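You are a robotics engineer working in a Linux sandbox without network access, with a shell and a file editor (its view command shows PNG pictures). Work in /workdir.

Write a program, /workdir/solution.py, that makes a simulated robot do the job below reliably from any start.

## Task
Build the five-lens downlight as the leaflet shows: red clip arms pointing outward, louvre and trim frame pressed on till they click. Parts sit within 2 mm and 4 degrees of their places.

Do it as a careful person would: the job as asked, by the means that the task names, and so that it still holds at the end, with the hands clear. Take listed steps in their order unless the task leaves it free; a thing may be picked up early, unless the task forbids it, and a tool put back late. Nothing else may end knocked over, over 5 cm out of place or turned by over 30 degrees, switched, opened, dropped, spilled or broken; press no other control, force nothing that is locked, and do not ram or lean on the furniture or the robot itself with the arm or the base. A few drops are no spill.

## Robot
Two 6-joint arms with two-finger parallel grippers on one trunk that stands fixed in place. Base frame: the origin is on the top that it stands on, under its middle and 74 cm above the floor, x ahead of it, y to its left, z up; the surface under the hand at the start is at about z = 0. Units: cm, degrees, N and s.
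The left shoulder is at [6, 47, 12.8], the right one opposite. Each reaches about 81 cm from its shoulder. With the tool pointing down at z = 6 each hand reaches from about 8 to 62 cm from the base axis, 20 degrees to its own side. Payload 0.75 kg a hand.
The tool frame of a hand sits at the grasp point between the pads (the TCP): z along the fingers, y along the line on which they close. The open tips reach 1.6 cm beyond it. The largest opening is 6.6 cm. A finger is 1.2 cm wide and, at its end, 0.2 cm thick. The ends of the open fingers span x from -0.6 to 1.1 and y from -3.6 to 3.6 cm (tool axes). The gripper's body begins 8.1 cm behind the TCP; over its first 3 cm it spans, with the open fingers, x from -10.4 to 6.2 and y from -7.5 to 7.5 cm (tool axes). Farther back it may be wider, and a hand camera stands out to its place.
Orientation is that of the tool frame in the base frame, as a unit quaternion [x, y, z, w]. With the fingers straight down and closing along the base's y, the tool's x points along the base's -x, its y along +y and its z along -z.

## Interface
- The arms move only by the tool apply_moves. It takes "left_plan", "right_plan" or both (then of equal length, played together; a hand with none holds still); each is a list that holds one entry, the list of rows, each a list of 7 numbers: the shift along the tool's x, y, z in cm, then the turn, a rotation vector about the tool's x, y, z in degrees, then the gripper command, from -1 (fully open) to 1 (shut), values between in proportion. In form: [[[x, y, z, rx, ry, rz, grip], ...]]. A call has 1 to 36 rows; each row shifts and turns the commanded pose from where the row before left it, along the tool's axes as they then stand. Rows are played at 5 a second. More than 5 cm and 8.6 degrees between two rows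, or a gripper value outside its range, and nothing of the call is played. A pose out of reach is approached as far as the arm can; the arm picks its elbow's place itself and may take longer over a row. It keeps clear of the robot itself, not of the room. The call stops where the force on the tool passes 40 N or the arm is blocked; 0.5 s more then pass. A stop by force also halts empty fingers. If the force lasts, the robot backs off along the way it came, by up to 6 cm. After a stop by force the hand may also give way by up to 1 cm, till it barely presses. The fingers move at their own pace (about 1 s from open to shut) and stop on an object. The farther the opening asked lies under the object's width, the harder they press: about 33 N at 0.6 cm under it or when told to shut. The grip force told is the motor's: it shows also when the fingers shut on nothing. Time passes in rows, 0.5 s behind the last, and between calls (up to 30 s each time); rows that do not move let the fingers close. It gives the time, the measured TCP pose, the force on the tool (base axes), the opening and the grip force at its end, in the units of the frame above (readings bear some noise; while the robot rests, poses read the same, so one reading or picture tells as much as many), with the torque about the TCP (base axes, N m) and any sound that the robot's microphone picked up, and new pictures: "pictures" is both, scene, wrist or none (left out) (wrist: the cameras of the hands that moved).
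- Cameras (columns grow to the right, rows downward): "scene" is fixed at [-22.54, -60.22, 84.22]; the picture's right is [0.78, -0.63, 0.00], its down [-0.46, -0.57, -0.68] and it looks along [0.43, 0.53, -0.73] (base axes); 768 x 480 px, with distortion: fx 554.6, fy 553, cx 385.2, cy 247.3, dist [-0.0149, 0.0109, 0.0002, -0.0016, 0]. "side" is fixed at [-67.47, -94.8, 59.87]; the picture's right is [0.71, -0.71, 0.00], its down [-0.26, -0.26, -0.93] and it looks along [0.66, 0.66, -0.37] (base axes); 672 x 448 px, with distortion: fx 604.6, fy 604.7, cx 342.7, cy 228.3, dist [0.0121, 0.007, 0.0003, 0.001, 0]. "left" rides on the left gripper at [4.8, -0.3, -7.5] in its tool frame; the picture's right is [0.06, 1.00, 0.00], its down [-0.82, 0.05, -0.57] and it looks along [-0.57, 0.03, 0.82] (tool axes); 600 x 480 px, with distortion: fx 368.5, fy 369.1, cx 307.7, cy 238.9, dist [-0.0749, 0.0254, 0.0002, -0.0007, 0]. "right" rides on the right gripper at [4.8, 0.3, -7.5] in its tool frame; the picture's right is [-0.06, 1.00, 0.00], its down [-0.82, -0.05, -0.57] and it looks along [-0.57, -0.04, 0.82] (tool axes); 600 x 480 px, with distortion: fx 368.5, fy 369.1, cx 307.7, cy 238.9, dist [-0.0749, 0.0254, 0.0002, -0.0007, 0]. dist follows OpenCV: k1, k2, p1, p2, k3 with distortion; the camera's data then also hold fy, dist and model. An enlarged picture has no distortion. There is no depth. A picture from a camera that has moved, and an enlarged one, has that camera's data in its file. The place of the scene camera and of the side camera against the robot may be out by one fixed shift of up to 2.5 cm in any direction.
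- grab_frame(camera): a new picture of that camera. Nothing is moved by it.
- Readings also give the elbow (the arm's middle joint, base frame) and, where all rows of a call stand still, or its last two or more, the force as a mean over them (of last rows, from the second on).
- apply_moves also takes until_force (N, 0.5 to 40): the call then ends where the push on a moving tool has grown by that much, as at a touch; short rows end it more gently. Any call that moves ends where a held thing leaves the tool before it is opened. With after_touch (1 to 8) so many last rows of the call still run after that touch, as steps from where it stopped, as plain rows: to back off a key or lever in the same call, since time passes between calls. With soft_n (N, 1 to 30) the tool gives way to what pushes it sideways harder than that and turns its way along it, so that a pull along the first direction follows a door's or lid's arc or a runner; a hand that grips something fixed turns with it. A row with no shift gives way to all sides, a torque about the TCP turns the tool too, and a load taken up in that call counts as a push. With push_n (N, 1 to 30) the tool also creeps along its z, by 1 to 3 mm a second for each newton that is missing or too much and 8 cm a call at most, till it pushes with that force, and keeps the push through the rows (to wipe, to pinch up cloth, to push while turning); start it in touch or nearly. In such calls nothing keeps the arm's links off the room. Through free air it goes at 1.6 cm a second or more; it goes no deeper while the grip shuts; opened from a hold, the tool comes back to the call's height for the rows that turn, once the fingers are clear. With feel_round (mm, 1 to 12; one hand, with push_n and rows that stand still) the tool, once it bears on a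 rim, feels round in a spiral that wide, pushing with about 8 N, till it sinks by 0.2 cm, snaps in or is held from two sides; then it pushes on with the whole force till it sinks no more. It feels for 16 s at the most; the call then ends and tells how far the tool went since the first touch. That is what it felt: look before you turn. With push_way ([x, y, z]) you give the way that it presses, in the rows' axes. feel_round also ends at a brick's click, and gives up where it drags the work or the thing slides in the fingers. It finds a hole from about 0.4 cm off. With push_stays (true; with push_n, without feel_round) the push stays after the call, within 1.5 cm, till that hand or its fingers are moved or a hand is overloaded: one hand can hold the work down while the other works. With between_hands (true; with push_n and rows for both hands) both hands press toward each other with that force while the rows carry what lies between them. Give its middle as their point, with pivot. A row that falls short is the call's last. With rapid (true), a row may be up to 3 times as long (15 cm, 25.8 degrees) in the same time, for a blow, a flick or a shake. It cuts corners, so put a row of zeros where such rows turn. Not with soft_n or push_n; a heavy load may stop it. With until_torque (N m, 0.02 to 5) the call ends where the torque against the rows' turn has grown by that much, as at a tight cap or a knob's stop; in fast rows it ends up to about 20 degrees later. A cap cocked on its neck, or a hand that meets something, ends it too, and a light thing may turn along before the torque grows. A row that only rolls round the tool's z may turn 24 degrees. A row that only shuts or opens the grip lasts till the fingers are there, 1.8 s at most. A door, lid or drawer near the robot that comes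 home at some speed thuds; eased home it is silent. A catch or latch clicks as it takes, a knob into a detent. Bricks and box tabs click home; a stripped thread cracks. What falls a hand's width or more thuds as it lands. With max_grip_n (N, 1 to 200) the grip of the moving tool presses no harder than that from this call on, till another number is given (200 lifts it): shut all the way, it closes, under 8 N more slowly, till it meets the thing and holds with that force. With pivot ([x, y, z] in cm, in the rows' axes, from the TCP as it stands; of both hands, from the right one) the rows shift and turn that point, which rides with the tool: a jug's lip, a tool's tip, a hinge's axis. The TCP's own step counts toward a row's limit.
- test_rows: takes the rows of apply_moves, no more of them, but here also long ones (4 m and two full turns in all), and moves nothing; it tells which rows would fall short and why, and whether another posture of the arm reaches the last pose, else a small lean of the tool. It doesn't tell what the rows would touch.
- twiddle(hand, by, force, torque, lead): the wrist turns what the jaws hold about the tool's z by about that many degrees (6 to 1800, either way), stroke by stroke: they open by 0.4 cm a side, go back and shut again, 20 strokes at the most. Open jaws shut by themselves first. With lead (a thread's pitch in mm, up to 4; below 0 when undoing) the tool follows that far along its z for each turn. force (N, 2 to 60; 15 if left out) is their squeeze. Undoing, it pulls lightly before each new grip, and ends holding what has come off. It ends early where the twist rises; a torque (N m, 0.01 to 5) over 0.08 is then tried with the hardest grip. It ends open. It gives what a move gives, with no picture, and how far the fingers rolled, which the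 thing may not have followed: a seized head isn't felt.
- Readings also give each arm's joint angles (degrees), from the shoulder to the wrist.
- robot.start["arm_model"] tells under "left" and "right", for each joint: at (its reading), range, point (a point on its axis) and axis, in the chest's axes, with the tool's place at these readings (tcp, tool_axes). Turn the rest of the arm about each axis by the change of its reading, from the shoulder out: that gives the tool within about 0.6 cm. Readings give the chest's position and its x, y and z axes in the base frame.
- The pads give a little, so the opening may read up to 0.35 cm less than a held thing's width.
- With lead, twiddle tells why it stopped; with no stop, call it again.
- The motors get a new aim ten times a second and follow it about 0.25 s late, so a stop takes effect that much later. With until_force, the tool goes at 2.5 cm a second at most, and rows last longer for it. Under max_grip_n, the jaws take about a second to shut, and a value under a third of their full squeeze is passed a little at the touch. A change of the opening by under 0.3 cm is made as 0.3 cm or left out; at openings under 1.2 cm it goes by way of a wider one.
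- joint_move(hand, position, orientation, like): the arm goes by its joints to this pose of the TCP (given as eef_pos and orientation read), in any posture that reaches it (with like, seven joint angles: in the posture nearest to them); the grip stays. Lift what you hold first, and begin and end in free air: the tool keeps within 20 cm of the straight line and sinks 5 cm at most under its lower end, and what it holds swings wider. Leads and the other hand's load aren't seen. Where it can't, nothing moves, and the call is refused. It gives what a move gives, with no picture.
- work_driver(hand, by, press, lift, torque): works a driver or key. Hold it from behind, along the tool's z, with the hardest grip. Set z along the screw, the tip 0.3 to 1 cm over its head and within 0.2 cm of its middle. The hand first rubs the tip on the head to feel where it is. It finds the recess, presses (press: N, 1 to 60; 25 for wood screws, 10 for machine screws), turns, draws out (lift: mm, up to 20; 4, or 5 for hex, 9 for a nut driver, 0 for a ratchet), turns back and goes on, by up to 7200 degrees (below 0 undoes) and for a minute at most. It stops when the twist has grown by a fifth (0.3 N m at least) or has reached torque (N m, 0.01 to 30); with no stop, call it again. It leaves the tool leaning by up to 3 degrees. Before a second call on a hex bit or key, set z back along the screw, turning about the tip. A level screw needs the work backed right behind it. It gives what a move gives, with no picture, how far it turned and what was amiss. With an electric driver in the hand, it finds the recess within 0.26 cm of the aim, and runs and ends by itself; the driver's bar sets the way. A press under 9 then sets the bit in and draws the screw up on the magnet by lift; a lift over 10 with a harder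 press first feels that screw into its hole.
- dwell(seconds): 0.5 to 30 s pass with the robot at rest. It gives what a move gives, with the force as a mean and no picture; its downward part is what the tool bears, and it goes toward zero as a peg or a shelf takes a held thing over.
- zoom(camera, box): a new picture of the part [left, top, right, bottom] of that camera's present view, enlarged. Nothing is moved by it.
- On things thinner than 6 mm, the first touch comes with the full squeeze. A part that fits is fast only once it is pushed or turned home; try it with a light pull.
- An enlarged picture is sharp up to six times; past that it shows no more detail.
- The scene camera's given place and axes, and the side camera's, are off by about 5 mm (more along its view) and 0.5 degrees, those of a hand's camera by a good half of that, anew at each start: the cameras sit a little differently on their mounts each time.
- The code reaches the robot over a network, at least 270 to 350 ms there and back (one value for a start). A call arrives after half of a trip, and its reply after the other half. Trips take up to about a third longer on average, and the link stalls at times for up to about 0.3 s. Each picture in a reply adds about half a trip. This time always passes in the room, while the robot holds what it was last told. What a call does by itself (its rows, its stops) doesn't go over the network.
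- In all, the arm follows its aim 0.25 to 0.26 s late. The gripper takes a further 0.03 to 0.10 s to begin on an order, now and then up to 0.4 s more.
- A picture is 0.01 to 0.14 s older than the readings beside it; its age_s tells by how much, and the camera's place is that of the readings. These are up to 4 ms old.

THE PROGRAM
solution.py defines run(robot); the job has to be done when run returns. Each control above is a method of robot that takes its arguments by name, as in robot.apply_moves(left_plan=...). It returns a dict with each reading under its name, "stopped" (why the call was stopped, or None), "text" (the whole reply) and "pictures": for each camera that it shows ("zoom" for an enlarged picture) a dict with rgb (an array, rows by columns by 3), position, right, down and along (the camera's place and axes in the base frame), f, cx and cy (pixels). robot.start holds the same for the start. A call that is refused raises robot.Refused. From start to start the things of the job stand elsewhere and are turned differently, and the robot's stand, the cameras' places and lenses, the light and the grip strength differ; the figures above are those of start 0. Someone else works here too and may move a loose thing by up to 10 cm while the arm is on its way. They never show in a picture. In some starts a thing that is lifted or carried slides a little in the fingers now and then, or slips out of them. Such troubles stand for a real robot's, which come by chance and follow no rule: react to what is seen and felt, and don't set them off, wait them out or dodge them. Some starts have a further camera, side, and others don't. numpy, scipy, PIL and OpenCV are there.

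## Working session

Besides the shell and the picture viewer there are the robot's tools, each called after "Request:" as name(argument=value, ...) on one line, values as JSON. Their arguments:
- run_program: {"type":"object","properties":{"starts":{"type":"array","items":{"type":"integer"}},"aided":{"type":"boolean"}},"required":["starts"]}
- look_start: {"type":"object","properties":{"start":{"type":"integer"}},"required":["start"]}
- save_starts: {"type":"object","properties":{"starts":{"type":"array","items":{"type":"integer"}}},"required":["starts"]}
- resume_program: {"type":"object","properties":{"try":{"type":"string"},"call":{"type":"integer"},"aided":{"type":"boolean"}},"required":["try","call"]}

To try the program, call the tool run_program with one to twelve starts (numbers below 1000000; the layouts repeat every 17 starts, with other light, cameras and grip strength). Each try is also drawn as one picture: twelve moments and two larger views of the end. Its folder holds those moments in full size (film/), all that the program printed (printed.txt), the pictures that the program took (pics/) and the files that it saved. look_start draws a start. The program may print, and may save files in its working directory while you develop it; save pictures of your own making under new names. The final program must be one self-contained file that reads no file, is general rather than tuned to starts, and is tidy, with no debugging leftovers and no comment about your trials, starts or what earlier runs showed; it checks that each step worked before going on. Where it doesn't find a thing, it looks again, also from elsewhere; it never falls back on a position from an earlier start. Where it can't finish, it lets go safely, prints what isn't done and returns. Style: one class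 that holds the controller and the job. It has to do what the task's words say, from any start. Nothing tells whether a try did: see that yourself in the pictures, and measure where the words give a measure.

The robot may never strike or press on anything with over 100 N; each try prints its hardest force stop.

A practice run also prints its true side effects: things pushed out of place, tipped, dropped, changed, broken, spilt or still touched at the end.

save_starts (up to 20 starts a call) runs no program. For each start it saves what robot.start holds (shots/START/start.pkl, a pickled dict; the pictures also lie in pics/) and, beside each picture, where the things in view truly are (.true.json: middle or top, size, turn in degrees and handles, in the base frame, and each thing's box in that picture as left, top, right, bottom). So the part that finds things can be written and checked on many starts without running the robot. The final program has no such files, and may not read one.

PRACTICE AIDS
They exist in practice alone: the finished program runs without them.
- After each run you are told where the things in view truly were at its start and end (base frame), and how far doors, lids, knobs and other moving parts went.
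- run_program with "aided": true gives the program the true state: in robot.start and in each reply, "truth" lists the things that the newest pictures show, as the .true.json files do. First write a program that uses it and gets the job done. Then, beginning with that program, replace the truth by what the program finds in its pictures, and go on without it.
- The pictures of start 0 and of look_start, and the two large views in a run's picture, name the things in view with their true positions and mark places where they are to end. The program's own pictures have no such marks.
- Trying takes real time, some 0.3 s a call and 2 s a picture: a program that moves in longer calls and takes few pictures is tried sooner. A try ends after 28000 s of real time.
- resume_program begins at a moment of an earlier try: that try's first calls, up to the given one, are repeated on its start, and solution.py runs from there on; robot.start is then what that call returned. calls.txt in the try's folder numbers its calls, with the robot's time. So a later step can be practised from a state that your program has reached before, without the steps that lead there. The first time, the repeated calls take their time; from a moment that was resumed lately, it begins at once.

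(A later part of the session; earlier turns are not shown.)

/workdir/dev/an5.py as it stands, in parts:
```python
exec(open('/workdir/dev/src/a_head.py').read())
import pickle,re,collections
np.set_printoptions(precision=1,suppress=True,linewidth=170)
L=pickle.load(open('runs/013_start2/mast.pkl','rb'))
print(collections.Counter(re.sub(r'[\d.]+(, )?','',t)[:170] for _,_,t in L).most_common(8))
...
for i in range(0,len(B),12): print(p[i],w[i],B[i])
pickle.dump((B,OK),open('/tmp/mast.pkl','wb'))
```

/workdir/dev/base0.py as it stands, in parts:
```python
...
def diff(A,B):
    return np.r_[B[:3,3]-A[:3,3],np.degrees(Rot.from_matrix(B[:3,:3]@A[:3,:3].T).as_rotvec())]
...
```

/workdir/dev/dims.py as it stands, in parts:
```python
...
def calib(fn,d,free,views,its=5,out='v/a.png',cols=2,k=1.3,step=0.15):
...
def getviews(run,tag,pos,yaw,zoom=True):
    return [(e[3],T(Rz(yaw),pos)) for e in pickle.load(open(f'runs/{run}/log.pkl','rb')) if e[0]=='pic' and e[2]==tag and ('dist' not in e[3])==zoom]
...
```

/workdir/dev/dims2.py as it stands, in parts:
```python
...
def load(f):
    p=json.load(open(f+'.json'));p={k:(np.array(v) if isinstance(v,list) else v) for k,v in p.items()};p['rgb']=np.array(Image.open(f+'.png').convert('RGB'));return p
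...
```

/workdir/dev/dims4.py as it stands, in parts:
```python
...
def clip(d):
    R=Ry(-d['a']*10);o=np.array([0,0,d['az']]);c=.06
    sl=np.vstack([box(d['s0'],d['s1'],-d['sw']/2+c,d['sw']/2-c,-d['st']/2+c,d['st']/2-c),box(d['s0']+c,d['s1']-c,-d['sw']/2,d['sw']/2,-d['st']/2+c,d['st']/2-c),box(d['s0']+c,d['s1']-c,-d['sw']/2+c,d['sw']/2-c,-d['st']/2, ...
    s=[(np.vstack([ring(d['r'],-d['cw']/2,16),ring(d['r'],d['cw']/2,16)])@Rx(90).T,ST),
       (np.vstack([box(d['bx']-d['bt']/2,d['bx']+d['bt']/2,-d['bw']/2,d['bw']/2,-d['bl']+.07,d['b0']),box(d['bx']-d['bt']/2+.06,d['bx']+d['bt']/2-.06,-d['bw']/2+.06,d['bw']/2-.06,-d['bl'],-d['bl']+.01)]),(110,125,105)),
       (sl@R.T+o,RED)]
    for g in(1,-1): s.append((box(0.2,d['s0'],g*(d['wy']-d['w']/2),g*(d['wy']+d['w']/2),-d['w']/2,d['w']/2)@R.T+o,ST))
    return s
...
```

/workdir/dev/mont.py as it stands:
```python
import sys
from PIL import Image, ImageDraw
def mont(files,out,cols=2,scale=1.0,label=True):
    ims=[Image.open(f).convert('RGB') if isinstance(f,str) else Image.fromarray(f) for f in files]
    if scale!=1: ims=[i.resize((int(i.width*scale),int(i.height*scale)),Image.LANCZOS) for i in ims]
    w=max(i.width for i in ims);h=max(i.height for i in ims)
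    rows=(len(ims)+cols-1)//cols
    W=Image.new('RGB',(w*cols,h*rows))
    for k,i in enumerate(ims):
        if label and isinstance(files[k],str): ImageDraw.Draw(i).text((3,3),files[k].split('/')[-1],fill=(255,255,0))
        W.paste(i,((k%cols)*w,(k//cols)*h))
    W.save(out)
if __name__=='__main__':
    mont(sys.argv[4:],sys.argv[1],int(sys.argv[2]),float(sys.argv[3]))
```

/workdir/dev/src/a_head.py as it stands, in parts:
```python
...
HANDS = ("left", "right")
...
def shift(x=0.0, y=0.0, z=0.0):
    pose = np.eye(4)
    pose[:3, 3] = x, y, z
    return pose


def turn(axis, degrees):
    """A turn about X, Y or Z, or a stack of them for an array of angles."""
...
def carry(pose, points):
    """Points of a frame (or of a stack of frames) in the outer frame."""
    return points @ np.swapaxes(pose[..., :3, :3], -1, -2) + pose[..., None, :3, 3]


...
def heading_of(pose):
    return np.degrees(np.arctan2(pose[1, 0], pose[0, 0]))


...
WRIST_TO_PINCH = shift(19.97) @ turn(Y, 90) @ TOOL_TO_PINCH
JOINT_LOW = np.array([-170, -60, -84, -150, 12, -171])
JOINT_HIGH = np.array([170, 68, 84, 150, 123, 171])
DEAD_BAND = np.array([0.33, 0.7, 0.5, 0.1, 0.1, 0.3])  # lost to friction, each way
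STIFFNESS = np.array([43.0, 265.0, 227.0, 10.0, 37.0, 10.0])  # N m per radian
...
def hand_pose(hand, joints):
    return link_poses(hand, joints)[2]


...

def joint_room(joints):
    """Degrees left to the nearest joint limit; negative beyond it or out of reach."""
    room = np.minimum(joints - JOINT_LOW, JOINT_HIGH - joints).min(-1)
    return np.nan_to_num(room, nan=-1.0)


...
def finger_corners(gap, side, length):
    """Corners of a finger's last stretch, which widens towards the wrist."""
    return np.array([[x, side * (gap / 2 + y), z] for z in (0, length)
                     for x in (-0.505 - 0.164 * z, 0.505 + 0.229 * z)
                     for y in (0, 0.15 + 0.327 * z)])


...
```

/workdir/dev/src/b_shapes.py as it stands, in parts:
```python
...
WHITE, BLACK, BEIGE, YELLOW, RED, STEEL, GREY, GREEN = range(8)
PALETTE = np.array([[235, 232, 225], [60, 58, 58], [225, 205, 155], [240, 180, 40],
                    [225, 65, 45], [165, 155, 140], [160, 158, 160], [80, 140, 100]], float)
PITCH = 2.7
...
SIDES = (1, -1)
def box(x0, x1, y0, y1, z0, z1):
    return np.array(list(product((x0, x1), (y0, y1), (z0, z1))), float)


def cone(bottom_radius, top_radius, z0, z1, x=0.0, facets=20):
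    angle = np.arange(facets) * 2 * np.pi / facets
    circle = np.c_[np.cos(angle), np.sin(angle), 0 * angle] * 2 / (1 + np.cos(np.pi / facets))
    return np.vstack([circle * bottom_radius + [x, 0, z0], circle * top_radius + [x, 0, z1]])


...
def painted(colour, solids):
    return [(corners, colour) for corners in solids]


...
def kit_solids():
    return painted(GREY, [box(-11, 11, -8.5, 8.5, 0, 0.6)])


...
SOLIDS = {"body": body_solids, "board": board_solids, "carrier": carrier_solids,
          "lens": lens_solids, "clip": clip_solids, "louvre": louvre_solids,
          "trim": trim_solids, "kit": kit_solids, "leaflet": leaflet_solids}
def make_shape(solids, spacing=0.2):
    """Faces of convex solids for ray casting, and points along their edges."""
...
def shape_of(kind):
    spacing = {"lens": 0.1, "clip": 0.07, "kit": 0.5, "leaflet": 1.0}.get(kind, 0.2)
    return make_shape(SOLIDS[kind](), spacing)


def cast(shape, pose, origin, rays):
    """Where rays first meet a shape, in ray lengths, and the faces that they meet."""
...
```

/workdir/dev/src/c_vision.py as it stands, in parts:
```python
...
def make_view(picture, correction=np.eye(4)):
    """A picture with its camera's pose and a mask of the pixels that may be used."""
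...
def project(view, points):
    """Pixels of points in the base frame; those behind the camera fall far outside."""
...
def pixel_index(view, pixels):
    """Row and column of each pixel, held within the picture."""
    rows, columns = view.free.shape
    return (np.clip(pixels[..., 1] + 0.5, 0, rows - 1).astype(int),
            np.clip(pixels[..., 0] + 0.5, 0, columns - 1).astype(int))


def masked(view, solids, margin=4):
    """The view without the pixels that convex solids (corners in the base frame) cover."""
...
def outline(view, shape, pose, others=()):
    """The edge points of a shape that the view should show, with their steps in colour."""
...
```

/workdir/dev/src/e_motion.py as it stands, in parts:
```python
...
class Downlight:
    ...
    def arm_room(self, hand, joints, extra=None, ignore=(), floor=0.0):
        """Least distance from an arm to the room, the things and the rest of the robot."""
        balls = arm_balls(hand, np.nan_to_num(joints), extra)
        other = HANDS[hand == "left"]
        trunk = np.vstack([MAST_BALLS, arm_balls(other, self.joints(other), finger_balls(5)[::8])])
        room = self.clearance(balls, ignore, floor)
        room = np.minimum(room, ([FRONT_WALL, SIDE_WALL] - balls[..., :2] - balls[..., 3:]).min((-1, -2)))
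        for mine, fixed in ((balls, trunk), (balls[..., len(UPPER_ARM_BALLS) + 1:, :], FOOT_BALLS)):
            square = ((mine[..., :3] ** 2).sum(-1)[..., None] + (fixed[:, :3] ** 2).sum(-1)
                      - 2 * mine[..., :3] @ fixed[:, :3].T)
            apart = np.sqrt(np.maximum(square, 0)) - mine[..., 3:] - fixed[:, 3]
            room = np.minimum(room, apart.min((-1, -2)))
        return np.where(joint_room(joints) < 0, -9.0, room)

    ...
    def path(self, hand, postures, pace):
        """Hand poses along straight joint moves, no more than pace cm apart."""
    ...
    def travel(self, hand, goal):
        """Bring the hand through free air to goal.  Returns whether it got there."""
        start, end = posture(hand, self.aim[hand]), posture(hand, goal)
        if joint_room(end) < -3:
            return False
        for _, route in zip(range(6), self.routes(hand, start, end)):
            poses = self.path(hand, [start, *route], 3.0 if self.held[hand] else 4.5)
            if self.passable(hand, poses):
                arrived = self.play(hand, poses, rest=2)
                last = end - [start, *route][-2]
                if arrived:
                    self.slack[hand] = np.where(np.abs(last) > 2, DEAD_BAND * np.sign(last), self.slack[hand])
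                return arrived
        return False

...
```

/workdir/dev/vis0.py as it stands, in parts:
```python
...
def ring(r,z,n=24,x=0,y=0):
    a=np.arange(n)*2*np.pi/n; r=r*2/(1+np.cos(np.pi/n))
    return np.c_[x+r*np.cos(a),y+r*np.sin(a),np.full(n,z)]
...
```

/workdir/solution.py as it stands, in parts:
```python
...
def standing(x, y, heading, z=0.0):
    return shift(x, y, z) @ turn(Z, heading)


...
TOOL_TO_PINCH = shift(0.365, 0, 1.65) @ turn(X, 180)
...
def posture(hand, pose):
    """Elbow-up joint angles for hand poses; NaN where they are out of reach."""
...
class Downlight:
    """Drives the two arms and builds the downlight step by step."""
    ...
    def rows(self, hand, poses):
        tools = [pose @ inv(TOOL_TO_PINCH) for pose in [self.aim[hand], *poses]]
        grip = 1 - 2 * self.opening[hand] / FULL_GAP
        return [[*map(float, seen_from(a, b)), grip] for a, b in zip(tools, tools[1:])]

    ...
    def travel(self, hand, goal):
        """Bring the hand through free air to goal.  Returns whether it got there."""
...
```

View /workdir/v/a.png

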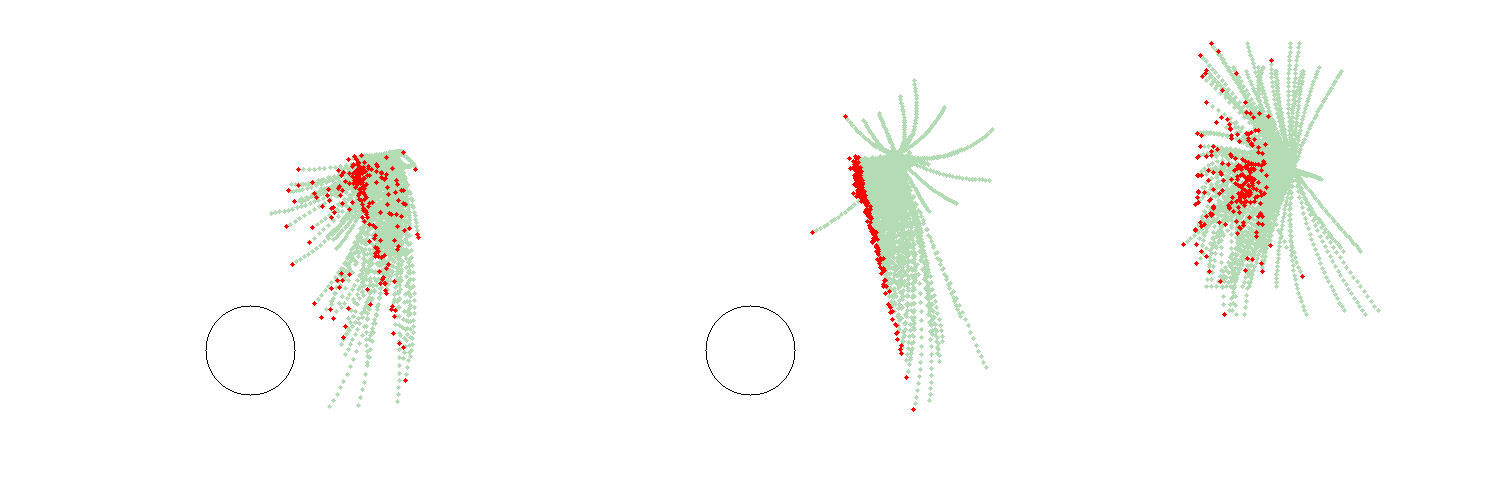

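```bash
cd /workdir; python3 - <<'E'
exec(open('/workdir/dev/src/a_head.py').read())
import pickle,re
np.set_printoptions(precision=1,suppress=True,linewidth=170)
B,OK=pickle.load(open('/tmp/mast.pkl','rb'))
print(np.percentile(B[:,0],[0,1,5,25,50,75,95,99,100]),np.percentile(OK[:,0],[0,.1,.5,1,2,5]))
for q in OK[OK[:,0]<-77.3]: print('ok',q,hand_pose('left',q)[:3,3])
for q in B[(B[:,0]>-76.6)|(B[:,0]<-79)]: print('bad',q,hand_pose('left',q)[:3,3])
L=pickle.load(open('runs/013_start2/mast.pkl','rb'))
for l,r,t in [e for e in L if 'it does' in e[2]][:5]: print(l[-1],hand_pose('left',l[-1])[:3,3],t[t.index('('):])
print([ (l[-1][0].round()) for l,r,t in L if 'short' in t and 'no clear' not in t])
E
grep -l "robot's body" runs/*/printed.txt; grep -B3 -A1 "robot's body" runs/005*/printed.txt runs/006*/printed.txt | cut -c1-260
```

```text
[-88.3 -79.  -78.4 -77.8 -77.4 -77.2 -76.9 -76.7 -76.6] [-87.6 -84.8 -77.1 -76.9 -76.8 -76.3]
ok [-77.4  -6.   28.   12.7  74.7 -66. ] [16.3 20.5 11. ]
ok [-78.1  -5.4  27.9  13.7  74.7 -69.7] [16.3 20.3 10.8]
ok [-78.9  -4.7  27.8  14.7  74.7 -73.4] [16.3 20.2 10.6]
ok [-79.6  -4.   27.7  15.7  74.7 -77.1] [16.3 20.  10.4]
ok [-80.3  -3.4  27.6  16.7  74.6 -80.8] [16.3 19.8 10.2]
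ok [-81.1  -2.7  27.5  17.6  74.6 -84.5] [16.3 19.6 10. ]
ok [-81.8  -2.1  27.4  18.6  74.6 -88.2] [16.3 19.5  9.8]
ok [-82.5  -1.4  27.3  19.6  74.5 -91.9] [16.3 19.3  9.6]
ok [-83.2  -0.8  27.1  20.6  74.5 -95.6] [16.3 19.1  9.4]
ok [-84.   -0.1  27.   21.6  74.5 -99.3] [16.3 18.9  9.2]
ok [ -84.7    0.5   26.9   22.5   74.5 -102.9] [16.3 18.6  9. ]
ok [ -85.4    1.2   26.8   23.5   74.4 -106.6] [16.3 18.4  8.8]
ok [ -86.2    1.9   26.7   24.5   74.4 -110.3] [16.3 18.2  8.7]
ok [ -86.9    2.5   26.6   25.5   74.4 -114. ] [16.2 18.   8.5]
ok [ -87.6    3.2   26.5   26.5   74.4 -117.7] [16.2 17.7  8.3]
bad [-76.6  -2.1  -0.6  -7.4  71.1  10.5] [13.3  5.1 24.3]
bad [-79.1 -12.5  33.5   8.9  67.4 -31.4] [14.1 20.3 11.2]
bad [-76.6   5.5 -20.   -0.  104.5  33.7] [14.9 10.5 28. ]
bad [-79.6  -9.5  23.7   4.4  78.5  -5. ] [12.8 19.1 14.5]
bad [ -88.3    3.8   26.4   27.4   74.3 -121.4] [16.2 17.5  8.2]
[ -89.8  -11.5   -0.4    0.   102.  -123.2] [ 5.8 17.6 28. ] (row 12: the arm would meet the robot's body; short by 0.5 cm and 2.0 degrees; no clear posture reaches the last pose from here; it does with the tool turned by [-17.0, 25.0, 0.0] degrees about the base axes)
[-78.9  -2.1  44.9  -0.   47.2  46.9] [11.4 20.9  1. ] (row 25: the arm would meet the robot's body; short by 0.5 cm and 3.0 degrees; no clear posture reaches the last pose from here; it does with the tool turned by [9.0, 12.0, 0.0] degrees about the base axes)
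[ -78.3   17.5  -37.    -0.   109.5 -110.5] [14.4  4.7 28. ] (row 25: the arm would meet the robot's body; short by 0.6 cm and 3.0 degrees; no clear posture reaches the last pose from here; it does with the tool turned by [-15.0, 3.0, 0.0] degrees about the base axes)
[-81.1   9.6  19.3  -9.2  89.8 163.7] [ 6.9 19.6  8. ] (row 21: the arm would meet the robot's body; short by 0.4 cm and 7.0 degrees; no clear posture reaches the last pose from here; it does with the tool turned by [-6.0, 12.0, 7.0] degrees about the base axes)
[-83.4  38.3 -32.5   0.   84.2 159.4] [12.3 -6.1  8. ] (row 17: the arm would meet the robot's body; short by 0.6 cm and 4.0 degrees; no clear posture reaches the last pose from here; it does with the tool turned by [-14.0, 27.0, 0.0] degrees about the base axes)
[]
runs/006_start9/printed.txt
runs/013_start2/printed.txt
runs/006_start9/printed.txt-[ 55.8   36.95 -52.79   0.01 107.24  55.34] [55.8, 37.1, 0.0, 37.1, 0.1, 107.2, 55.3] [-49.23   0.58 -12.56   0.01 103.04 -49.  ] [49.2, 0.7, 0.0, 77.3, 0.0, 103.1, 49.0]
runs/006_start9/printed.txt-skip trim 70 78 [ -14.61   -7.25   62.15   61.72   50.7  -132.29]
runs/006_start9/printed.txt:    right hand out of reach, approached as far as the arm can: row 1 (row 1: the arm would meet the robot's body; short by 2.1 cm and 0.0 degrees)
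```

```bash
cd /workdir; cat > dev/x_mast.py <<'E'

import pickle,re
np.set_printoptions(precision=1,suppress=True,linewidth=170)
def run(robot):
    d=Downlight(robot);h='right'
    d.travel(h,standing(25,-35,200,22));start=posture(h,d.aim[h])
    def test(qs):
        try: t=robot.test_rows(right_plan=[d.rows(h,list(hand_pose(h,np.array(qs))))])['text']
        except robot.Refused as e: return 'REFUSED '+str(e)
        m=re.search(r'short: row ([\d, ]+)\((.*)',t)
        if not m: return t
        r=[int(x) for x in m[1].split(',')]
        return 'bad waist %s | %s'%([round(float(qs[k-1][0]),1) for k in (r[0],r[-1])],m[2][:150])+' n=%d'%len(r)
    for sign in(1,-1):
      for a2,a3 in((-75,50),(-60,45),(-45,40),(-30,30),(-15,20),(0,10),(15,-10),(30,-40),(45,-75),(60,-80))[::1 if sign>0 else 3]:
        q0=np.array([sign*68,a2,a3,0,70,0.])
        qs=list(np.linspace(start,q0,7)[1:])+[q0+[sign*w,0,0,0,0,0] for w in np.r_[np.arange(2,16,1.),np.arange(16,64,3.)]]
        print(sign,a2,a3,test(qs))
    for P in(standing(-9.7,-22,120,12),standing(-12,-35,120,15),standing(-18,-47,180,15),standing(3,-23,120,12),standing(-9.7,-12.5,120,10)):
        T=P@inv(TOOL_TO_PINCH)
        try:
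            d.state=robot.joint_move(hand=h,position=list(map(float,T[:3,3])),orientation=list(map(float,Rotation.from_matrix(T[:3,:3]).as_quat())))
            print('jm',posture(h,P),d.state['right_joint angles'],d.state['right_eef_pos'],d.state['stopped'])
        except robot.Refused as e: print('jm',posture(h,P),'REFUSED',e)
E
cat dev/src/{a_head,b_shapes,c_vision,e_motion}.py dev/x_mast.py > solution.py
```

```text
(no output)
```

Request:
run_program(starts=[2])

```text
start 2: the program ran to its end; ended at 9 s after 21 calls; force stops 0; side effects: none; picture: runs/014_start2/film.png
truly, at the start (base frame, cm): narrow downlight body middle [15.1, 2.0, 1.4], turned -94.0 degrees; wide led board middle [16.5, 24.2, 1.7], turned -90.0 degrees; lens carrier middle [18.3, -16.0, 0.7], turned 61.0 degrees; cone lens middle [18.1, 36.0, 0.9], turned -165.0 degrees; cone lens middle [29.3, 19.0, 0.8], turned 142.0 degrees; cone lens middle [35.6, 30.4, 0.8], turned 46.0 degrees; cone lens middle [7.5, 0.8, 0.8], turned 128.0 degrees; cone lens middle [-9.4, 3.7, 0.8], turned 120.0 degrees; spring clip middle [21.7, -4.7, 0.3], turned 12.0 degrees; spring clip middle [31.1, 1.1, 0.3], turned -15.0 degrees; glare louvre middle [-9.7, -12.5, 1.3], turned -121.0 degrees; trim frame middle [34.6, -28.9, 0.6], turned 27.0 degrees; kitting board middle [16.5, 24.2, 1.0], turned -90.0 degrees
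truly, at the end (base frame, cm): narrow downlight body middle [15.1, 2.0, 1.4], turned -94.0 degrees; wide led board middle [16.5, 24.2, 1.7], turned -90.0 degrees; lens carrier middle [18.3, -16.0, 0.7], turned 61.0 degrees; cone lens middle [18.1, 36.0, 0.9], turned -165.0 degrees; cone lens middle [29.3, 19.0, 0.8], turned 142.0 degrees; cone lens middle [35.6, 30.4, 0.8], turned 46.0 degrees; cone lens middle [7.5, 0.8, 0.8], turned 128.0 degrees; cone lens middle [-9.4, 3.7, 0.8], turned 120.0 degrees; spring clip middle [21.7, -4.7, 0.3], turned 12.0 degrees; spring clip middle [31.1, 1.1, 0.3], turned -15.0 degrees; glare louvre middle [-9.7, -12.5, 1.3], turned -121.0 degrees; trim frame middle [34.6, -28.9, 0.6], turned 27.0 degrees; kitting board middle [16.5, 24.2, 1.0], turned -90.0 degrees; leaflet middle [45.2, 0.6, 13.3], turned -92.0 degrees
rom here; it does with the tool  n=24
1 -45 40 bad waist [77.0, 129.0] | row 14: the arm would meet the robot's body; short by 0.5 cm and 1.0 degrees; no clear posture reaches the last pose from here) n=23
1 -30 30 bad waist [77.0, 129.0] | row 14: the arm would meet the robot's body; short by 0.5 cm and 1.0 degrees; no clear posture reaches the last pose from here) n=23
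1 -15 20 bad waist [77.0, 129.0] | row 14: the arm would meet the robot's body; short by 0.4 cm and 1.0 degrees; no clear posture reaches the last pose from here) n=23
1 0 10 bad waist [77.0, 129.0] | row 14: the arm would meet the robot's body; short by 0.4 cm and 1.0 degrees; no clear posture reaches the last pose from here) n=23
1 15 -10 bad waist [77.0, 129.0] | row 14: the arm would meet the robot's body; short by 0.4 cm and 1.0 degrees; no clear posture reaches the last pose from here) n=23
1 30 -40 bad waist [77.0, 129.0] | row 14: the arm would meet the robot's body; short by 0.5 cm and 1.0 degrees; no clear posture reaches the last pose from here) n=23
1 45 -75 bad waist [77.0, 129.0] | row 14: the arm would meet the robot's body; short by 0.7 cm and 1.0 degrees; no clear posture reaches the last pose from here) n=23
1 60 -80 bad waist [77.0, 129.0] | row 14: the arm would meet the robot's body; short by 0.4 cm and 0.0 degrees; no clear posture reaches the last pose from here) n=23
-1 -75 50 bad waist [-68.0, -74.0] | row 6: the arm would meet the robot's body; short by 1.5 cm and 6.0 degrees; another posture of the arm reaches the last pose) n=6
-1 -30 30 bad waist [-68.0, -129.0] | row 6: the arm would meet the robot's body; short by 1.6 cm and 3.0 degrees; no clear posture reaches the last pose from here) n=31
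-1 15 -10 bad waist [-68.0, -129.0] | row 6: the arm would meet the robot's body; short by 2.5 cm and 3.0 degrees; no clear posture reaches the last pose from here) n=31
-1 60 -80 bad waist [-68.0, -129.0] | row 6: the arm would meet the robot's body; short by 3.3 cm and 3.0 degrees; no clear posture reaches the last pose from here) n=31
jm [ 122.2   -9.8   28.8    0.    71.  -177.8] REFUSED it found no way there; nothing moved
jm [ 146.7  -26.8   37.7    0.    79.1 -153.3] REFUSED it found no way there; nothing moved
jm [180.  -22.1  34.1   0.   78.  180. ] REFUSED it found no way there; nothing moved
jm [ 96.8 -20.   38.3   0.   71.7 156.8] REFUSED it found no way there; nothing moved
jm [114.4   6.5  13.6   0.   69.9 174.4] REFUSED it found no way there; nothing moved
```

```bash
cd /workdir; python3 - <<'E'
import re
p='dev/src/a_head.py';s=open(p).read()
s=s.replace("""JOINT_LOW = np.array([-170, -60, -84, -150, 12, -171])
JOINT_HIGH = np.array([170, 68, 84, 150, 123, 171])
""","""# Turned further inwards than this, the waist brings the arm against its own foot.
JOINT_LOW = {"left": [-75, -60, -84, -150, 12, -171], "right": [-48, -60, -84, -150, 12, -171]}
JOINT_HIGH = {"left": [48, 68, 84, 150, 123, 171], "right": [75, 68, 84, 150, 123, 171]}
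""")
s=s.replace("def joint_room(joints):","def joint_room(hand, joints):").replace("joints - JOINT_LOW, JOINT_HIGH - joints","joints - JOINT_LOW[hand], JOINT_HIGH[hand] - joints")
open(p,'w').write(s)
p='dev/src/e_motion.py';s=open(p).read()
s=s.replace("joint_room(joints)","joint_room(hand, joints)").replace("joint_room(end)","joint_room(hand, end)")
open(p,'w').write(s)
E
cat > dev/lib.py <<'E'
import glob,pickle,json,sys,time
for _f in sorted(glob.glob('/workdir/dev/src/*.py')): exec(compile(open(_f).read(),_f,'exec'))
sys.path.insert(0,'/workdir/dev')
from mont import mont
np.set_printoptions(precision=2,suppress=True,linewidth=170)
NAMES={'narrow downlight body':'body','wide led board':'board','lens carrier':'carrier','cone lens':'lens','spring clip':'clip','glare louvre':'louvre','trim frame':'trim','leaflet':'leaflet','kitting board':'kit'}
def truth(s,cams=('scene','side','left','right')):
    seen={}
    for c in cams:
        try: L=json.load(open(f'/workdir/shots/{s}/pics/000_{c}.true.json'))
        except FileNotFoundError: continue
        for t in (L if isinstance(L,list) else L['things']):
            if t['name'] in NAMES: seen[(t['name'],tuple(t['centre']))]=dict(t,kind=NAMES[t['name']])
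    return list(seen.values())
def start(s): return pickle.load(open(f'/workdir/shots/{s}/start.pkl','rb'))
def draw(view,items,k=1,crop=None,gamma=.7):
    im=cv2.resize((255*(view.rgb.clip(0,255)/255)**gamma*np.where(view.free>0,1,.6)[...,None]).astype(np.uint8),None,fx=k,fy=k,interpolation=cv2.INTER_CUBIC);al=[]
    for n,(sh,pose,*o) in enumerate(items):
        e=outline(view,sh,pose,o[0] if o else ())
        if len(e.points)==0: continue
        px=project(view,carry(pose,e.points));al.append(px)
        for u in px: cv2.circle(im,tuple(int(round(16*v)) for v in(u+.5)*k-.5),10,[(255,0,255),(0,0,255),(255,128,0)][n%3],-1,cv2.LINE_AA,4)
    if crop and al:
        al=np.vstack(al);a=np.maximum((al.min(0)-crop)*k,0).astype(int);b=((al.max(0)+crop)*k).astype(int);im=im[a[1]:b[1],a[0]:b[0]]
    return im
E
cat > dev/an6.py <<'E'
exec(open('/workdir/dev/lib.py').read())
def table(rgb):
    p=rgb[::3,::3].reshape(-1,3);g=(p[:,1]>1.25*p[:,0])&(p[:,1]>1.08*p[:,2])&(p[:,1]>40)
    return np.median(p[g],0),g.mean()
ims=[]
for s in range(17):
    D=start(s);o=[]
    for c in('scene','side','left','right'):
        v=make_view(D['pictures'][c]);t,f=table(v.rgb);o.append('%s %.2f'%(t.round().astype(int),f))
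        if c=='scene' and s in(1,4,5,8,10,11,13,16):
            px=project(v,box(-12,56,-42,48,0,1));a=px.min(0).astype(int).clip(0);b=px.max(0).astype(int)
            ims.append(cv2.resize((v.rgb*[80,140,100]/t).clip(0,255).astype(np.uint8)[a[1]:b[1],a[0]:b[0]],(480,330)))
    print(s,*o)
mont(ims,'v/a.png',4)
E
python3 dev/an6.py
```

```text
0 [ 70 102  78] 0.32 [ 69 101  78] 0.20 [ 85 123  93] 0.43 [ 84 125  98] 0.47
1 [ 81 114  87] 0.33 [ 82 119  94] 0.24 [ 85 124  95] 0.38 [66 96 76] 0.32
2 [65 96 74] 0.26 [ 72 108  85] 0.38 [ 82 117  89] 0.31 [ 73 110  86] 0.41
3 [ 69 100  79] 0.23 [ 68 107  90] 0.18 [ 76 110  87] 0.37 [ 68 100  79] 0.49
4 [ 72 107  84] 0.32 [ 75 110  88] 0.15 [ 78 113  90] 0.35 [ 67 102  80] 0.46
5 [ 72 106  84] 0.28 [ 90 134 110] 0.15 [ 81 115  90] 0.41 [ 85 128 102] 0.41
6 [ 96 137 104] 0.37 [ 85 122  95] 0.35 [ 78 115  90] 0.34 [ 95 136 107] 0.40
7 [ 73 109  85] 0.27 [ 69 105  82] 0.20 [ 88 129  99] 0.40 [58 88 68] 0.35
8 [ 73 115  96] 0.26 [61 94 77] 0.20 [ 74 116  96] 0.34 [ 77 117  98] 0.50
9 [ 76 115  95] 0.30 [58 88 71] 0.29 [59 82 63] 0.33 [56 84 69] 0.35
10 [ 81 122 100] 0.33 [ 72 109  88] 0.15 [ 78 113  91] 0.37 [ 69 103  85] 0.42
11 [ 69 101  79] 0.29 [ 77 115  91] 0.27 [ 86 124  95] 0.35 [ 85 122  93] 0.48
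12 [ 79 118  91] 0.33 [ 70 106  86] 0.29 [58 87 68] 0.34 [ 68 101  79] 0.46
13 [61 91 73] 0.31 [ 77 117  96] 0.28 [ 82 122  97] 0.47 [66 95 76] 0.38
14 [ 68 103  83] 0.22 [ 74 111  92] 0.23 [68 98 78] 0.38 [57 87 71] 0.38
15 [61 94 75] 0.29 [ 93 133 106] 0.19 [ 75 105  80] 0.37 [65 93 72] 0.36
16 [ 74 108  85] 0.28 [54 85 68] 0.20 [ 79 117  91] 0.44 [59 93 78] 0.38
```

View /workdir/v/a.png

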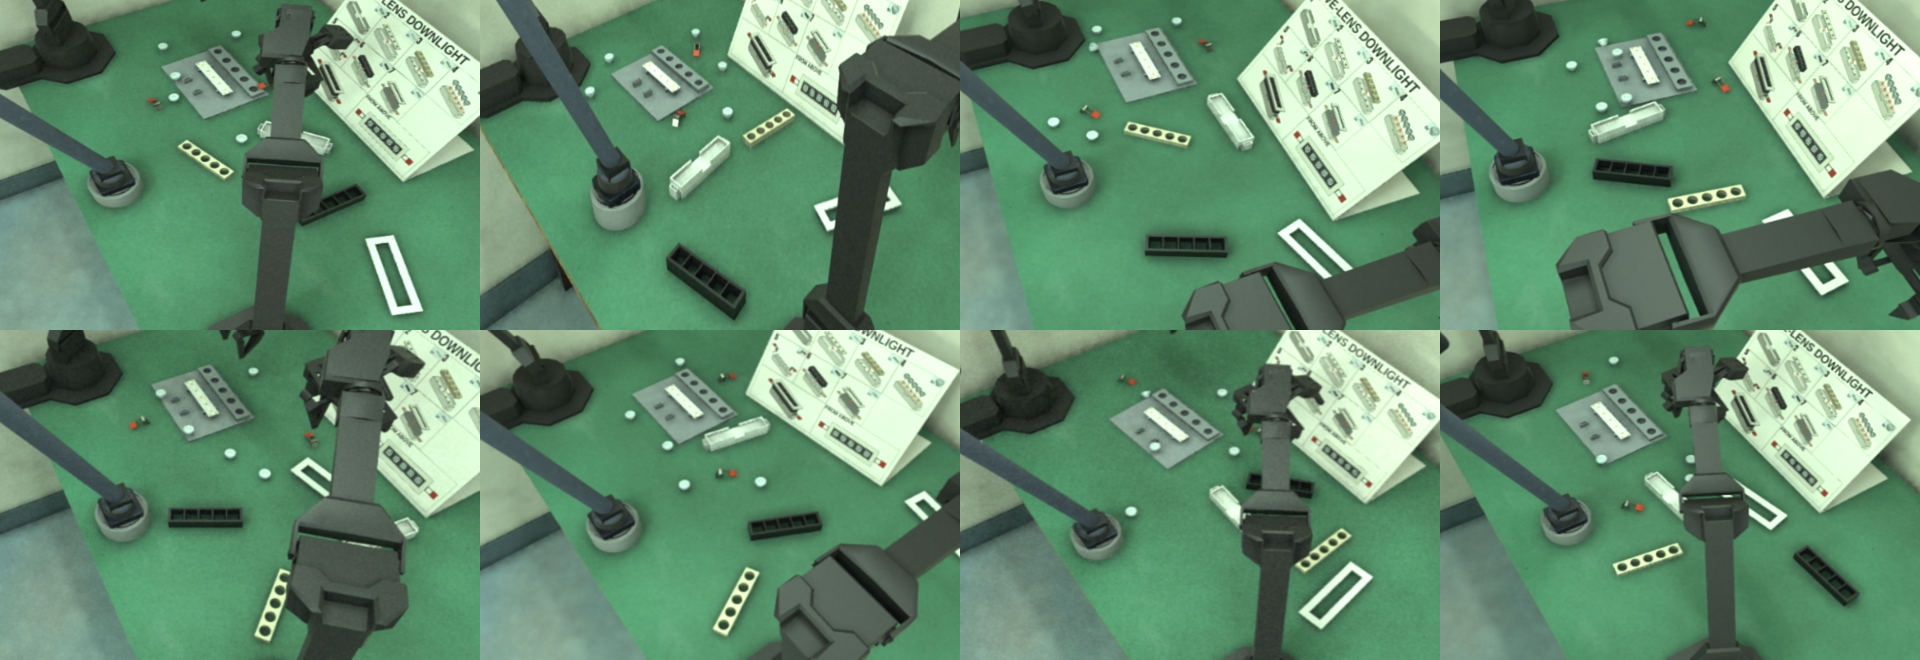

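```bash
cd /workdir; cat > dev/dims6.py <<'E'
from dims2 import *
G=(150,148,150)
def kit(d):
    s=[(box(-11,11,-8.5,8.5,0,.6),G),(box(-d['bl'],d['bl'],d['b0'],d['b1'],.6,d['bh']),G)]
    for k in range(-2,3): s.append((np.vstack([ring(1.,d['bh']-.01,x=k*d['hp'],y=(d['b0']+d['b1'])/2),ring(1.,d['bh']+.003,x=k*d['hp'],y=(d['b0']+d['b1'])/2)]),(70,70,70)))
    for g in(1,-1):
        s.append((box(g*d['s0'],g*d['s1'],d['sy0'],d['sy1'],.6,d['sh']),(110,110,110)))
    s.append((box(-6.8,6.8,-1.3,1.3,1.5,1.66),W))
    return s
V=getviews('007_start9','board',[26.5,24.2,0],-90,zoom=False)
S,L=pickle.load(open('runs/012_start2/survey.pkl','rb'));V.append((L[4][2],T(Rz(-90),[16.5,24.2,0])))
d=dict(bl=10.2,b0=3.9,b1=7.7,bh=1.8,hp=4.1,s0=1.9,s1=2.7,sy0=-6.3,sy1=-4.3,sh=1.9)
Ms=calib(kit,d,list(d),V,8,'v/a.png',4,.9,.2)
E
python3 dev/dims6.py
```

```text
{'bl': '10.467+-0.007', 'b0': '4.027+-0.003', 'b1': '7.629+-0.005', 'bh': '1.676+-0.007', 'hp': '4.221+-0.002', 's0': '2.059+-0.005', 's1': '2.659+-0.006', 'sy0': '-6.487+-0.010', 'sy1': '-4.558+-0.008', 'sh': '1.841+-0.018'} med res 0.1593758818882981
```

View /workdir/v/a.png

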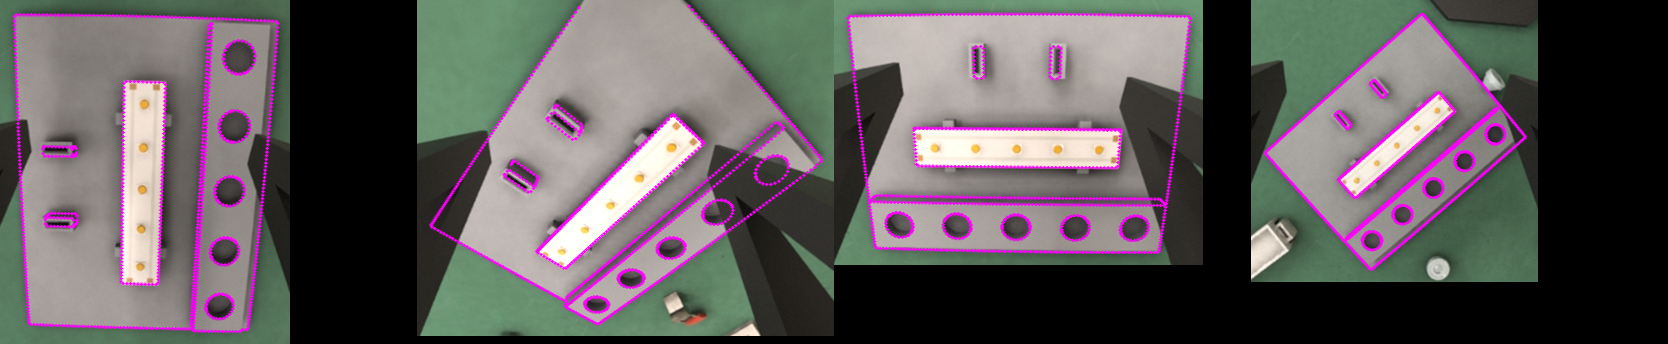

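```bash
cd /workdir; python3 - <<'E'
p='dev/src/b_shapes.py';s=open(p).read()
s=s.replace("""    return painted(GREY, [box(-11, 11, -8.5, 8.5, 0, 0.6)])
""","""    solids = [box(-11, 11, -8.5, 8.5, 0, 0.6), box(-10.3, 10.3, 4.0, 7.65, 0.6, 1.7)]
    solids += [box(s * 1.9, s * 2.8, -6.6, -4.5, 0.6, 1.9) for s in SIDES]
    solids += [box(s * 4.1, s * 4.9, -1.9, 1.9, 0.6, 1.5) for s in SIDES]
    holes = [cone(1.0, 1.0, 1.69, 1.703, x, 14) + [0, 5.83, 0] for x in 4.22 * np.arange(-2, 3)]
    return painted(GREY, solids) + painted(BLACK, holes)
""").replace("[80, 140, 100]","[74, 110, 87]").replace("[160, 158, 160]","[140, 138, 140]").replace("[60, 58, 58]","[45, 44, 44]")
open(p,'w').write(s)
E
cat > dev/src/d_search.py <<'E'


# ---------------------------------------------------------- searching the table

CELL = 0.3
TABLE_X, TABLE_Y = np.arange(-24, 68, CELL), np.arange(-66, 62, CELL)
GROUND = len(PALETTE)  # the extra colour class of what parts lie on


def colour_classes(view):
    """How much each pixel looks like each colour, with the green mat as white balance."""
    red, green, blue = np.moveaxis(view.rgb, -1, 0)
    mat = (green > 1.25 * red) & (green > 1.08 * blue) & (green > 40)
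    balance = PALETTE[GREEN] / np.median(view.rgb[mat], 0) if mat.mean() > 0.01 else 1.0
    red, green, blue = np.moveaxis(view.rgb * np.float32(balance), -1, 0)
    light = (red + green + blue) / 3
    greenness = (green - np.maximum(red, blue)) / (light + 10)
    warmth = ((red + green) / 2 - blue) / (light + 10)
    redness = (red - green) / (light + 10)

    def ramp(value, start, end):
        return np.clip((value - start) / (end - start), 0, 1)

    classes = np.zeros(light.shape + (GROUND + 1,), np.float32)
    classes[..., GREEN] = ramp(greenness, 0.07, 0.15) * ramp(light, 15, 30)
    plain = 1 - classes[..., GREEN]
    classes[..., WHITE] = plain * ramp(light, 125, 185) * ramp(warmth, 0.26, 0.16)
    classes[..., BLACK] = plain * ramp(light, 90, 55)
    classes[..., BEIGE] = ramp(warmth, 0.1, 0.18) * ramp(light, 95, 135) * ramp(redness, 0.4, 0.25)
    classes[..., YELLOW] = ramp(warmth, 0.14, 0.4) * ramp(light, 100, 140) * ramp(redness, 0.6, 0.4)
    classes[..., RED] = ramp(redness, 0.25, 0.55) * ramp((green - blue) / (light + 10), 0.5, 0.35)
    classes[..., GREY] = plain * ramp(light, 55, 85) * ramp(light, 195, 160) * ramp(np.abs(warmth), 0.18, 0.1)
    classes[..., GROUND] = np.maximum(classes[..., GREEN], classes[..., GREY])
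    classes[view.free == 0] = 0.3
    return classes


def table_map(view, height):
    """The view's colour classes laid out on the table's grid, for things of that height."""
    if "maps" not in vars(view):
        view.maps, view.classes = {}, colour_classes(view)
    level = round(height / 0.6)
    if level not in view.maps:
        grid = np.stack(np.meshgrid(TABLE_X, TABLE_Y, [level * 0.6], indexing="ij"), -1).reshape(-1, 3)
        view.maps[level] = view.classes[pixel_index(view, project(view, grid))]
    return view.maps[level]


def template(shape):
    """Points on a shape's top by colour, and a ring of points on the ground round it."""
    size = (shape.high - shape.low)[:2]
    spacing = np.sqrt(size.prod() / 500)
    axes = [np.arange(low + spacing / 2, high, spacing) for low, high in zip(shape.low[:2], shape.high)]
    spots = np.stack(np.meshgrid(*axes, [0.0]), -1).reshape(-1, 3)
    eye = np.array([0, 0, 500.0])
    reach, face = cast(shape, np.eye(4), eye, spots - eye)
    hit = np.isfinite(reach)
    spots, colours = (eye + (spots - eye) * np.where(hit, reach, 1)[:, None])[hit], shape.colours[face[hit]]
    groups = {colour: spots[colours == colour] for colour in set(colours) - {STEEL}}
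    groups = {colour: points[np.linspace(0, len(points) - 1, 37).astype(int)]
              for colour, points in groups.items() if len(points) > 8}
    margin = 0.45 + 0.01 * size.max()
    rim = cv2.convexHull(np.float32(shape.corners[:, :2] + margin * cone(1, 1, 0, 0)[:20, None, :2])
                         .reshape(-1, 2))[:, 0]
    rim = np.vstack([rim, rim[:1]])
    run = np.r_[0, np.cumsum(norm(np.diff(rim, axis=0), axis=1))]
    marks = np.linspace(0, run[-1], 36, endpoint=False)
    return groups, np.c_[np.interp(marks, run, rim[:, 0]), np.interp(marks, run, rim[:, 1]), 0 * marks]


def spot(view, shape, headings, count=3, near=None):
    """The places (score, pose) where a shape's top and its surround match the view best.
    near is (x, y, radius) and narrows the search."""
    groups, ring = template(shape)
    top = min(shape.high[2], 6.0)
    main = max(groups, key=lambda colour: np.ptp(groups[colour], axis=0)[:2].prod())
    present = table_map(view, groups[main][:, 2].min())[:, main].reshape(len(TABLE_X), -1)
    window = max(3, int((shape.high - shape.low)[1] / CELL))
    likely = cv2.blur(present * (present > 0.31), (window, window)) > 0.15
    x, y = np.meshgrid(TABLE_X, TABLE_Y, indexing="ij")
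    if near is not None:
        likely &= np.hypot(x - near[0], y - near[1]) < near[2]
    stride = 1 + (window > 30) + (window > 100)
    likely[np.arange(len(TABLE_X)) % stride > 0] = False
    likely[:, np.arange(len(TABLE_Y)) % stride > 0] = False
    cells = np.flatnonzero(likely)

    def sample(points, heading, colour, heights):
        steps = np.round(carry(turn(Z, heading), points)[:, :2] / CELL).astype(int) @ [len(TABLE_Y), 1]
        return np.array([table_map(view, height)[:, colour].take(cells + step, mode="clip")
                         for step, height in zip(steps, heights)])

    scores = np.zeros((len(headings), len(cells)))
    for row, heading in zip(scores, headings):
        inside = {colour: sample(points, heading, colour, points[:, 2]).mean(0)
                  for colour, points in groups.items()}
        around = np.maximum(*(sample(ring, heading, GROUND, np.full(len(ring), z)) for z in (0, top)))
        row[:] = (inside[main] + np.mean(list(inside.values()), 0)) / 2 * around.mean(0)
    best, found = scores.max(0, initial=0), []
    while len(found) < count and best.max(initial=0) > 0.1:
        i = best.argmax()
        place = x.flat[cells[i]], y.flat[cells[i]]
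        found.append((best[i], standing(*place, headings[scores[:, i].argmax()])))
        best[np.hypot(x.flat[cells] - place[0], y.flat[cells] - place[1]) < max(2.0, 0.4 * shape.high[0])] = 0
    return found
E
cat > dev/t_spot.py <<'E'
exec(open('/workdir/dev/lib.py').read())
SH={k:shape_of(k) for k in SOLIDS};SH['clip']=make_shape(painted(RED,[cone(.65,.65,.5,.6)]));SH['lens']=make_shape(painted(WHITE,[cone(1.1,1.1,1.5,1.6)]))
H={'lens':[0],'clip':[0],'leaflet':np.arange(-20,21,4),'kit':np.arange(0,360,6)}
res={k:[] for k in SH};tm={k:0 for k in SH}
for s in eval(sys.argv[1]):
    D=start(s);T=truth(s)
    for c in('scene','side','left','right'):
        v=make_view(D['pictures'][c])
        if c in HANDS:
            P=shift(*D[c+'_eef_pos']);P[:3,:3]=Rotation.from_quat(D[c+'_orientation']).as_matrix();P=P@TOOL_TO_PINCH
            v=masked(v,[carry(P,finger_corners(6.6,g,7.2)) for g in SIDES],20)
        for k in SH:
            t0=time.time();f=spot(v,SH[k],H.get(k,np.arange(0,180,6)),{'lens':7,'clip':4}.get(k,2));tm[k]+=time.time()-t0
            for sc,p in f:
                tt=[t for t in T if t['kind']==k]
                if not tt: continue
                e=[norm(p[:2,3]-t['centre'][:2]) for t in tt];t=tt[np.argmin(e)]
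                res[k].append((sc,min(e),abs((heading_of(p)-t['yaw']-90*(k=='leaflet')+90)%180-90) if k not in('lens','clip') else 0,s,c,p[:2,3]))
for k,r in res.items():
    good=[x for x in r if x[1]<4.5 and x[2]<15];bad=sorted([x for x in r if not(x[1]<4.5 and x[2]<15)],key=lambda x:-x[0])
    print(k,'t%.1f'%tm[k],'good',len(good),np.percentile([x[0] for x in good],[5,25,50,75,95]),'err',np.percentile([x[1] for x in good],[50,95]))
    print('    bad',*['%.2f(%d %s %.0f,%.0f e%.0f)'%(x[0],x[3],x[4],*x[5],x[1]) for x in bad[:6]])
E
time python3 dev/t_spot.py "range(17)"
```

```text
body t71.4 good 11 [0.79 0.84 0.87 0.91 0.93] err [1.36 2.72]
    bad 0.92(13 side 58,25 e46) 0.91(11 side 52,25 e24) 0.91(5 side 52,22 e23) 0.90(11 side 52,-13 e26) 0.90(13 side 56,21 e43) 0.89(4 side 50,-11 e34)
board t75.9 good 29 [0.52 0.59 0.68 0.74 0.88] err [1.99 3.9 ]
    bad 0.75(5 scene 29,33 e5) 0.75(2 scene 19,28 e5) 0.74(8 scene 32,29 e5) 0.72(16 scene 23,28 e5) 0.72(3 scene 33,30 e5) 0.71(11 side 34,36 e12)
carrier t72.6 good 51 [0.33 0.48 0.54 0.62 0.68] err [2.52 4.36]
    bad 0.59(12 side 46,1 e7) 0.59(13 side 42,-26 e6) 0.58(14 scene 7,-14 e5) 0.56(16 side 50,-65 e63) 0.55(8 side 42,-65 e51) 0.55(7 side 13,-2 e6)
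lens t2.4 good 100 [0.78 0.9  0.92 0.95 0.97] err [1.38 3.86]
    bad 1.00(16 side 22,0 e6) 1.00(16 side 22,23 e13) 1.00(3 side 21,7 e6) 1.00(5 side 40,10 e30) 1.00(11 side 37,12 e16) 1.00(13 side 30,-10 e17)
clip t3.2 good 63 [0.24 0.51 0.58 0.63 0.74] err [2.48 4.12]
    bad 0.76(14 side 35,10 e6) 0.76(13 side 33,44 e5) 0.68(9 side 41,24 e5) 0.65(1 side 45,19 e7) 0.64(14 scene 35,7 e5) 0.63(11 side 49,31 e6)
louvre t69.0 good 36 [0.42 0.68 0.83 0.93 0.97] err [1.61 4.15]
    bad 1.00(1 side -1,40 e73) 1.00(3 side 1,40 e75) 1.00(4 side -4,42 e65) 1.00(4 side -1,41 e64) 1.00(9 side 6,40 e58) 1.00(1 side 2,39 e71)
trim t62.2 good 25 [0.39 0.62 0.83 0.88 0.9 ] err [2.11 4.22]
    bad 0.83(4 side 62,28 e66) 0.82(3 side 62,24 e55) 0.82(4 side 58,25 e61) 0.81(3 side 60,21 e52) 0.79(1 side 61,22 e71) 0.78(11 side 65,4 e44)
kit t164.5 good 35 [0.36 0.66 0.74 0.8  0.83] err [2.24 4.08]
    bad 0.77(9 side 25,29 e5) 0.76(13 side 66,15 e37) 0.75(7 side 32,23 e2) 0.75(13 side 68,-4 e46) 0.74(2 left 68,51 e58) 0.74(12 side 33,29 e5)
leaflet t48.5 good 12 [0.32 0.51 0.57 0.66 0.69] err [2.49 4.06]
    bad 0.73(12 side 60,7 e10) 0.72(10 side 57,-4 e5) 0.72(12 side 57,2 e6) 0.70(10 side 58,-9 e5) 0.69(9 side 58,34 e32) 0.68(16 side 63,16 e20)
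real	9m30.942s
user	10m20.301s
sys	0m1.120s
```

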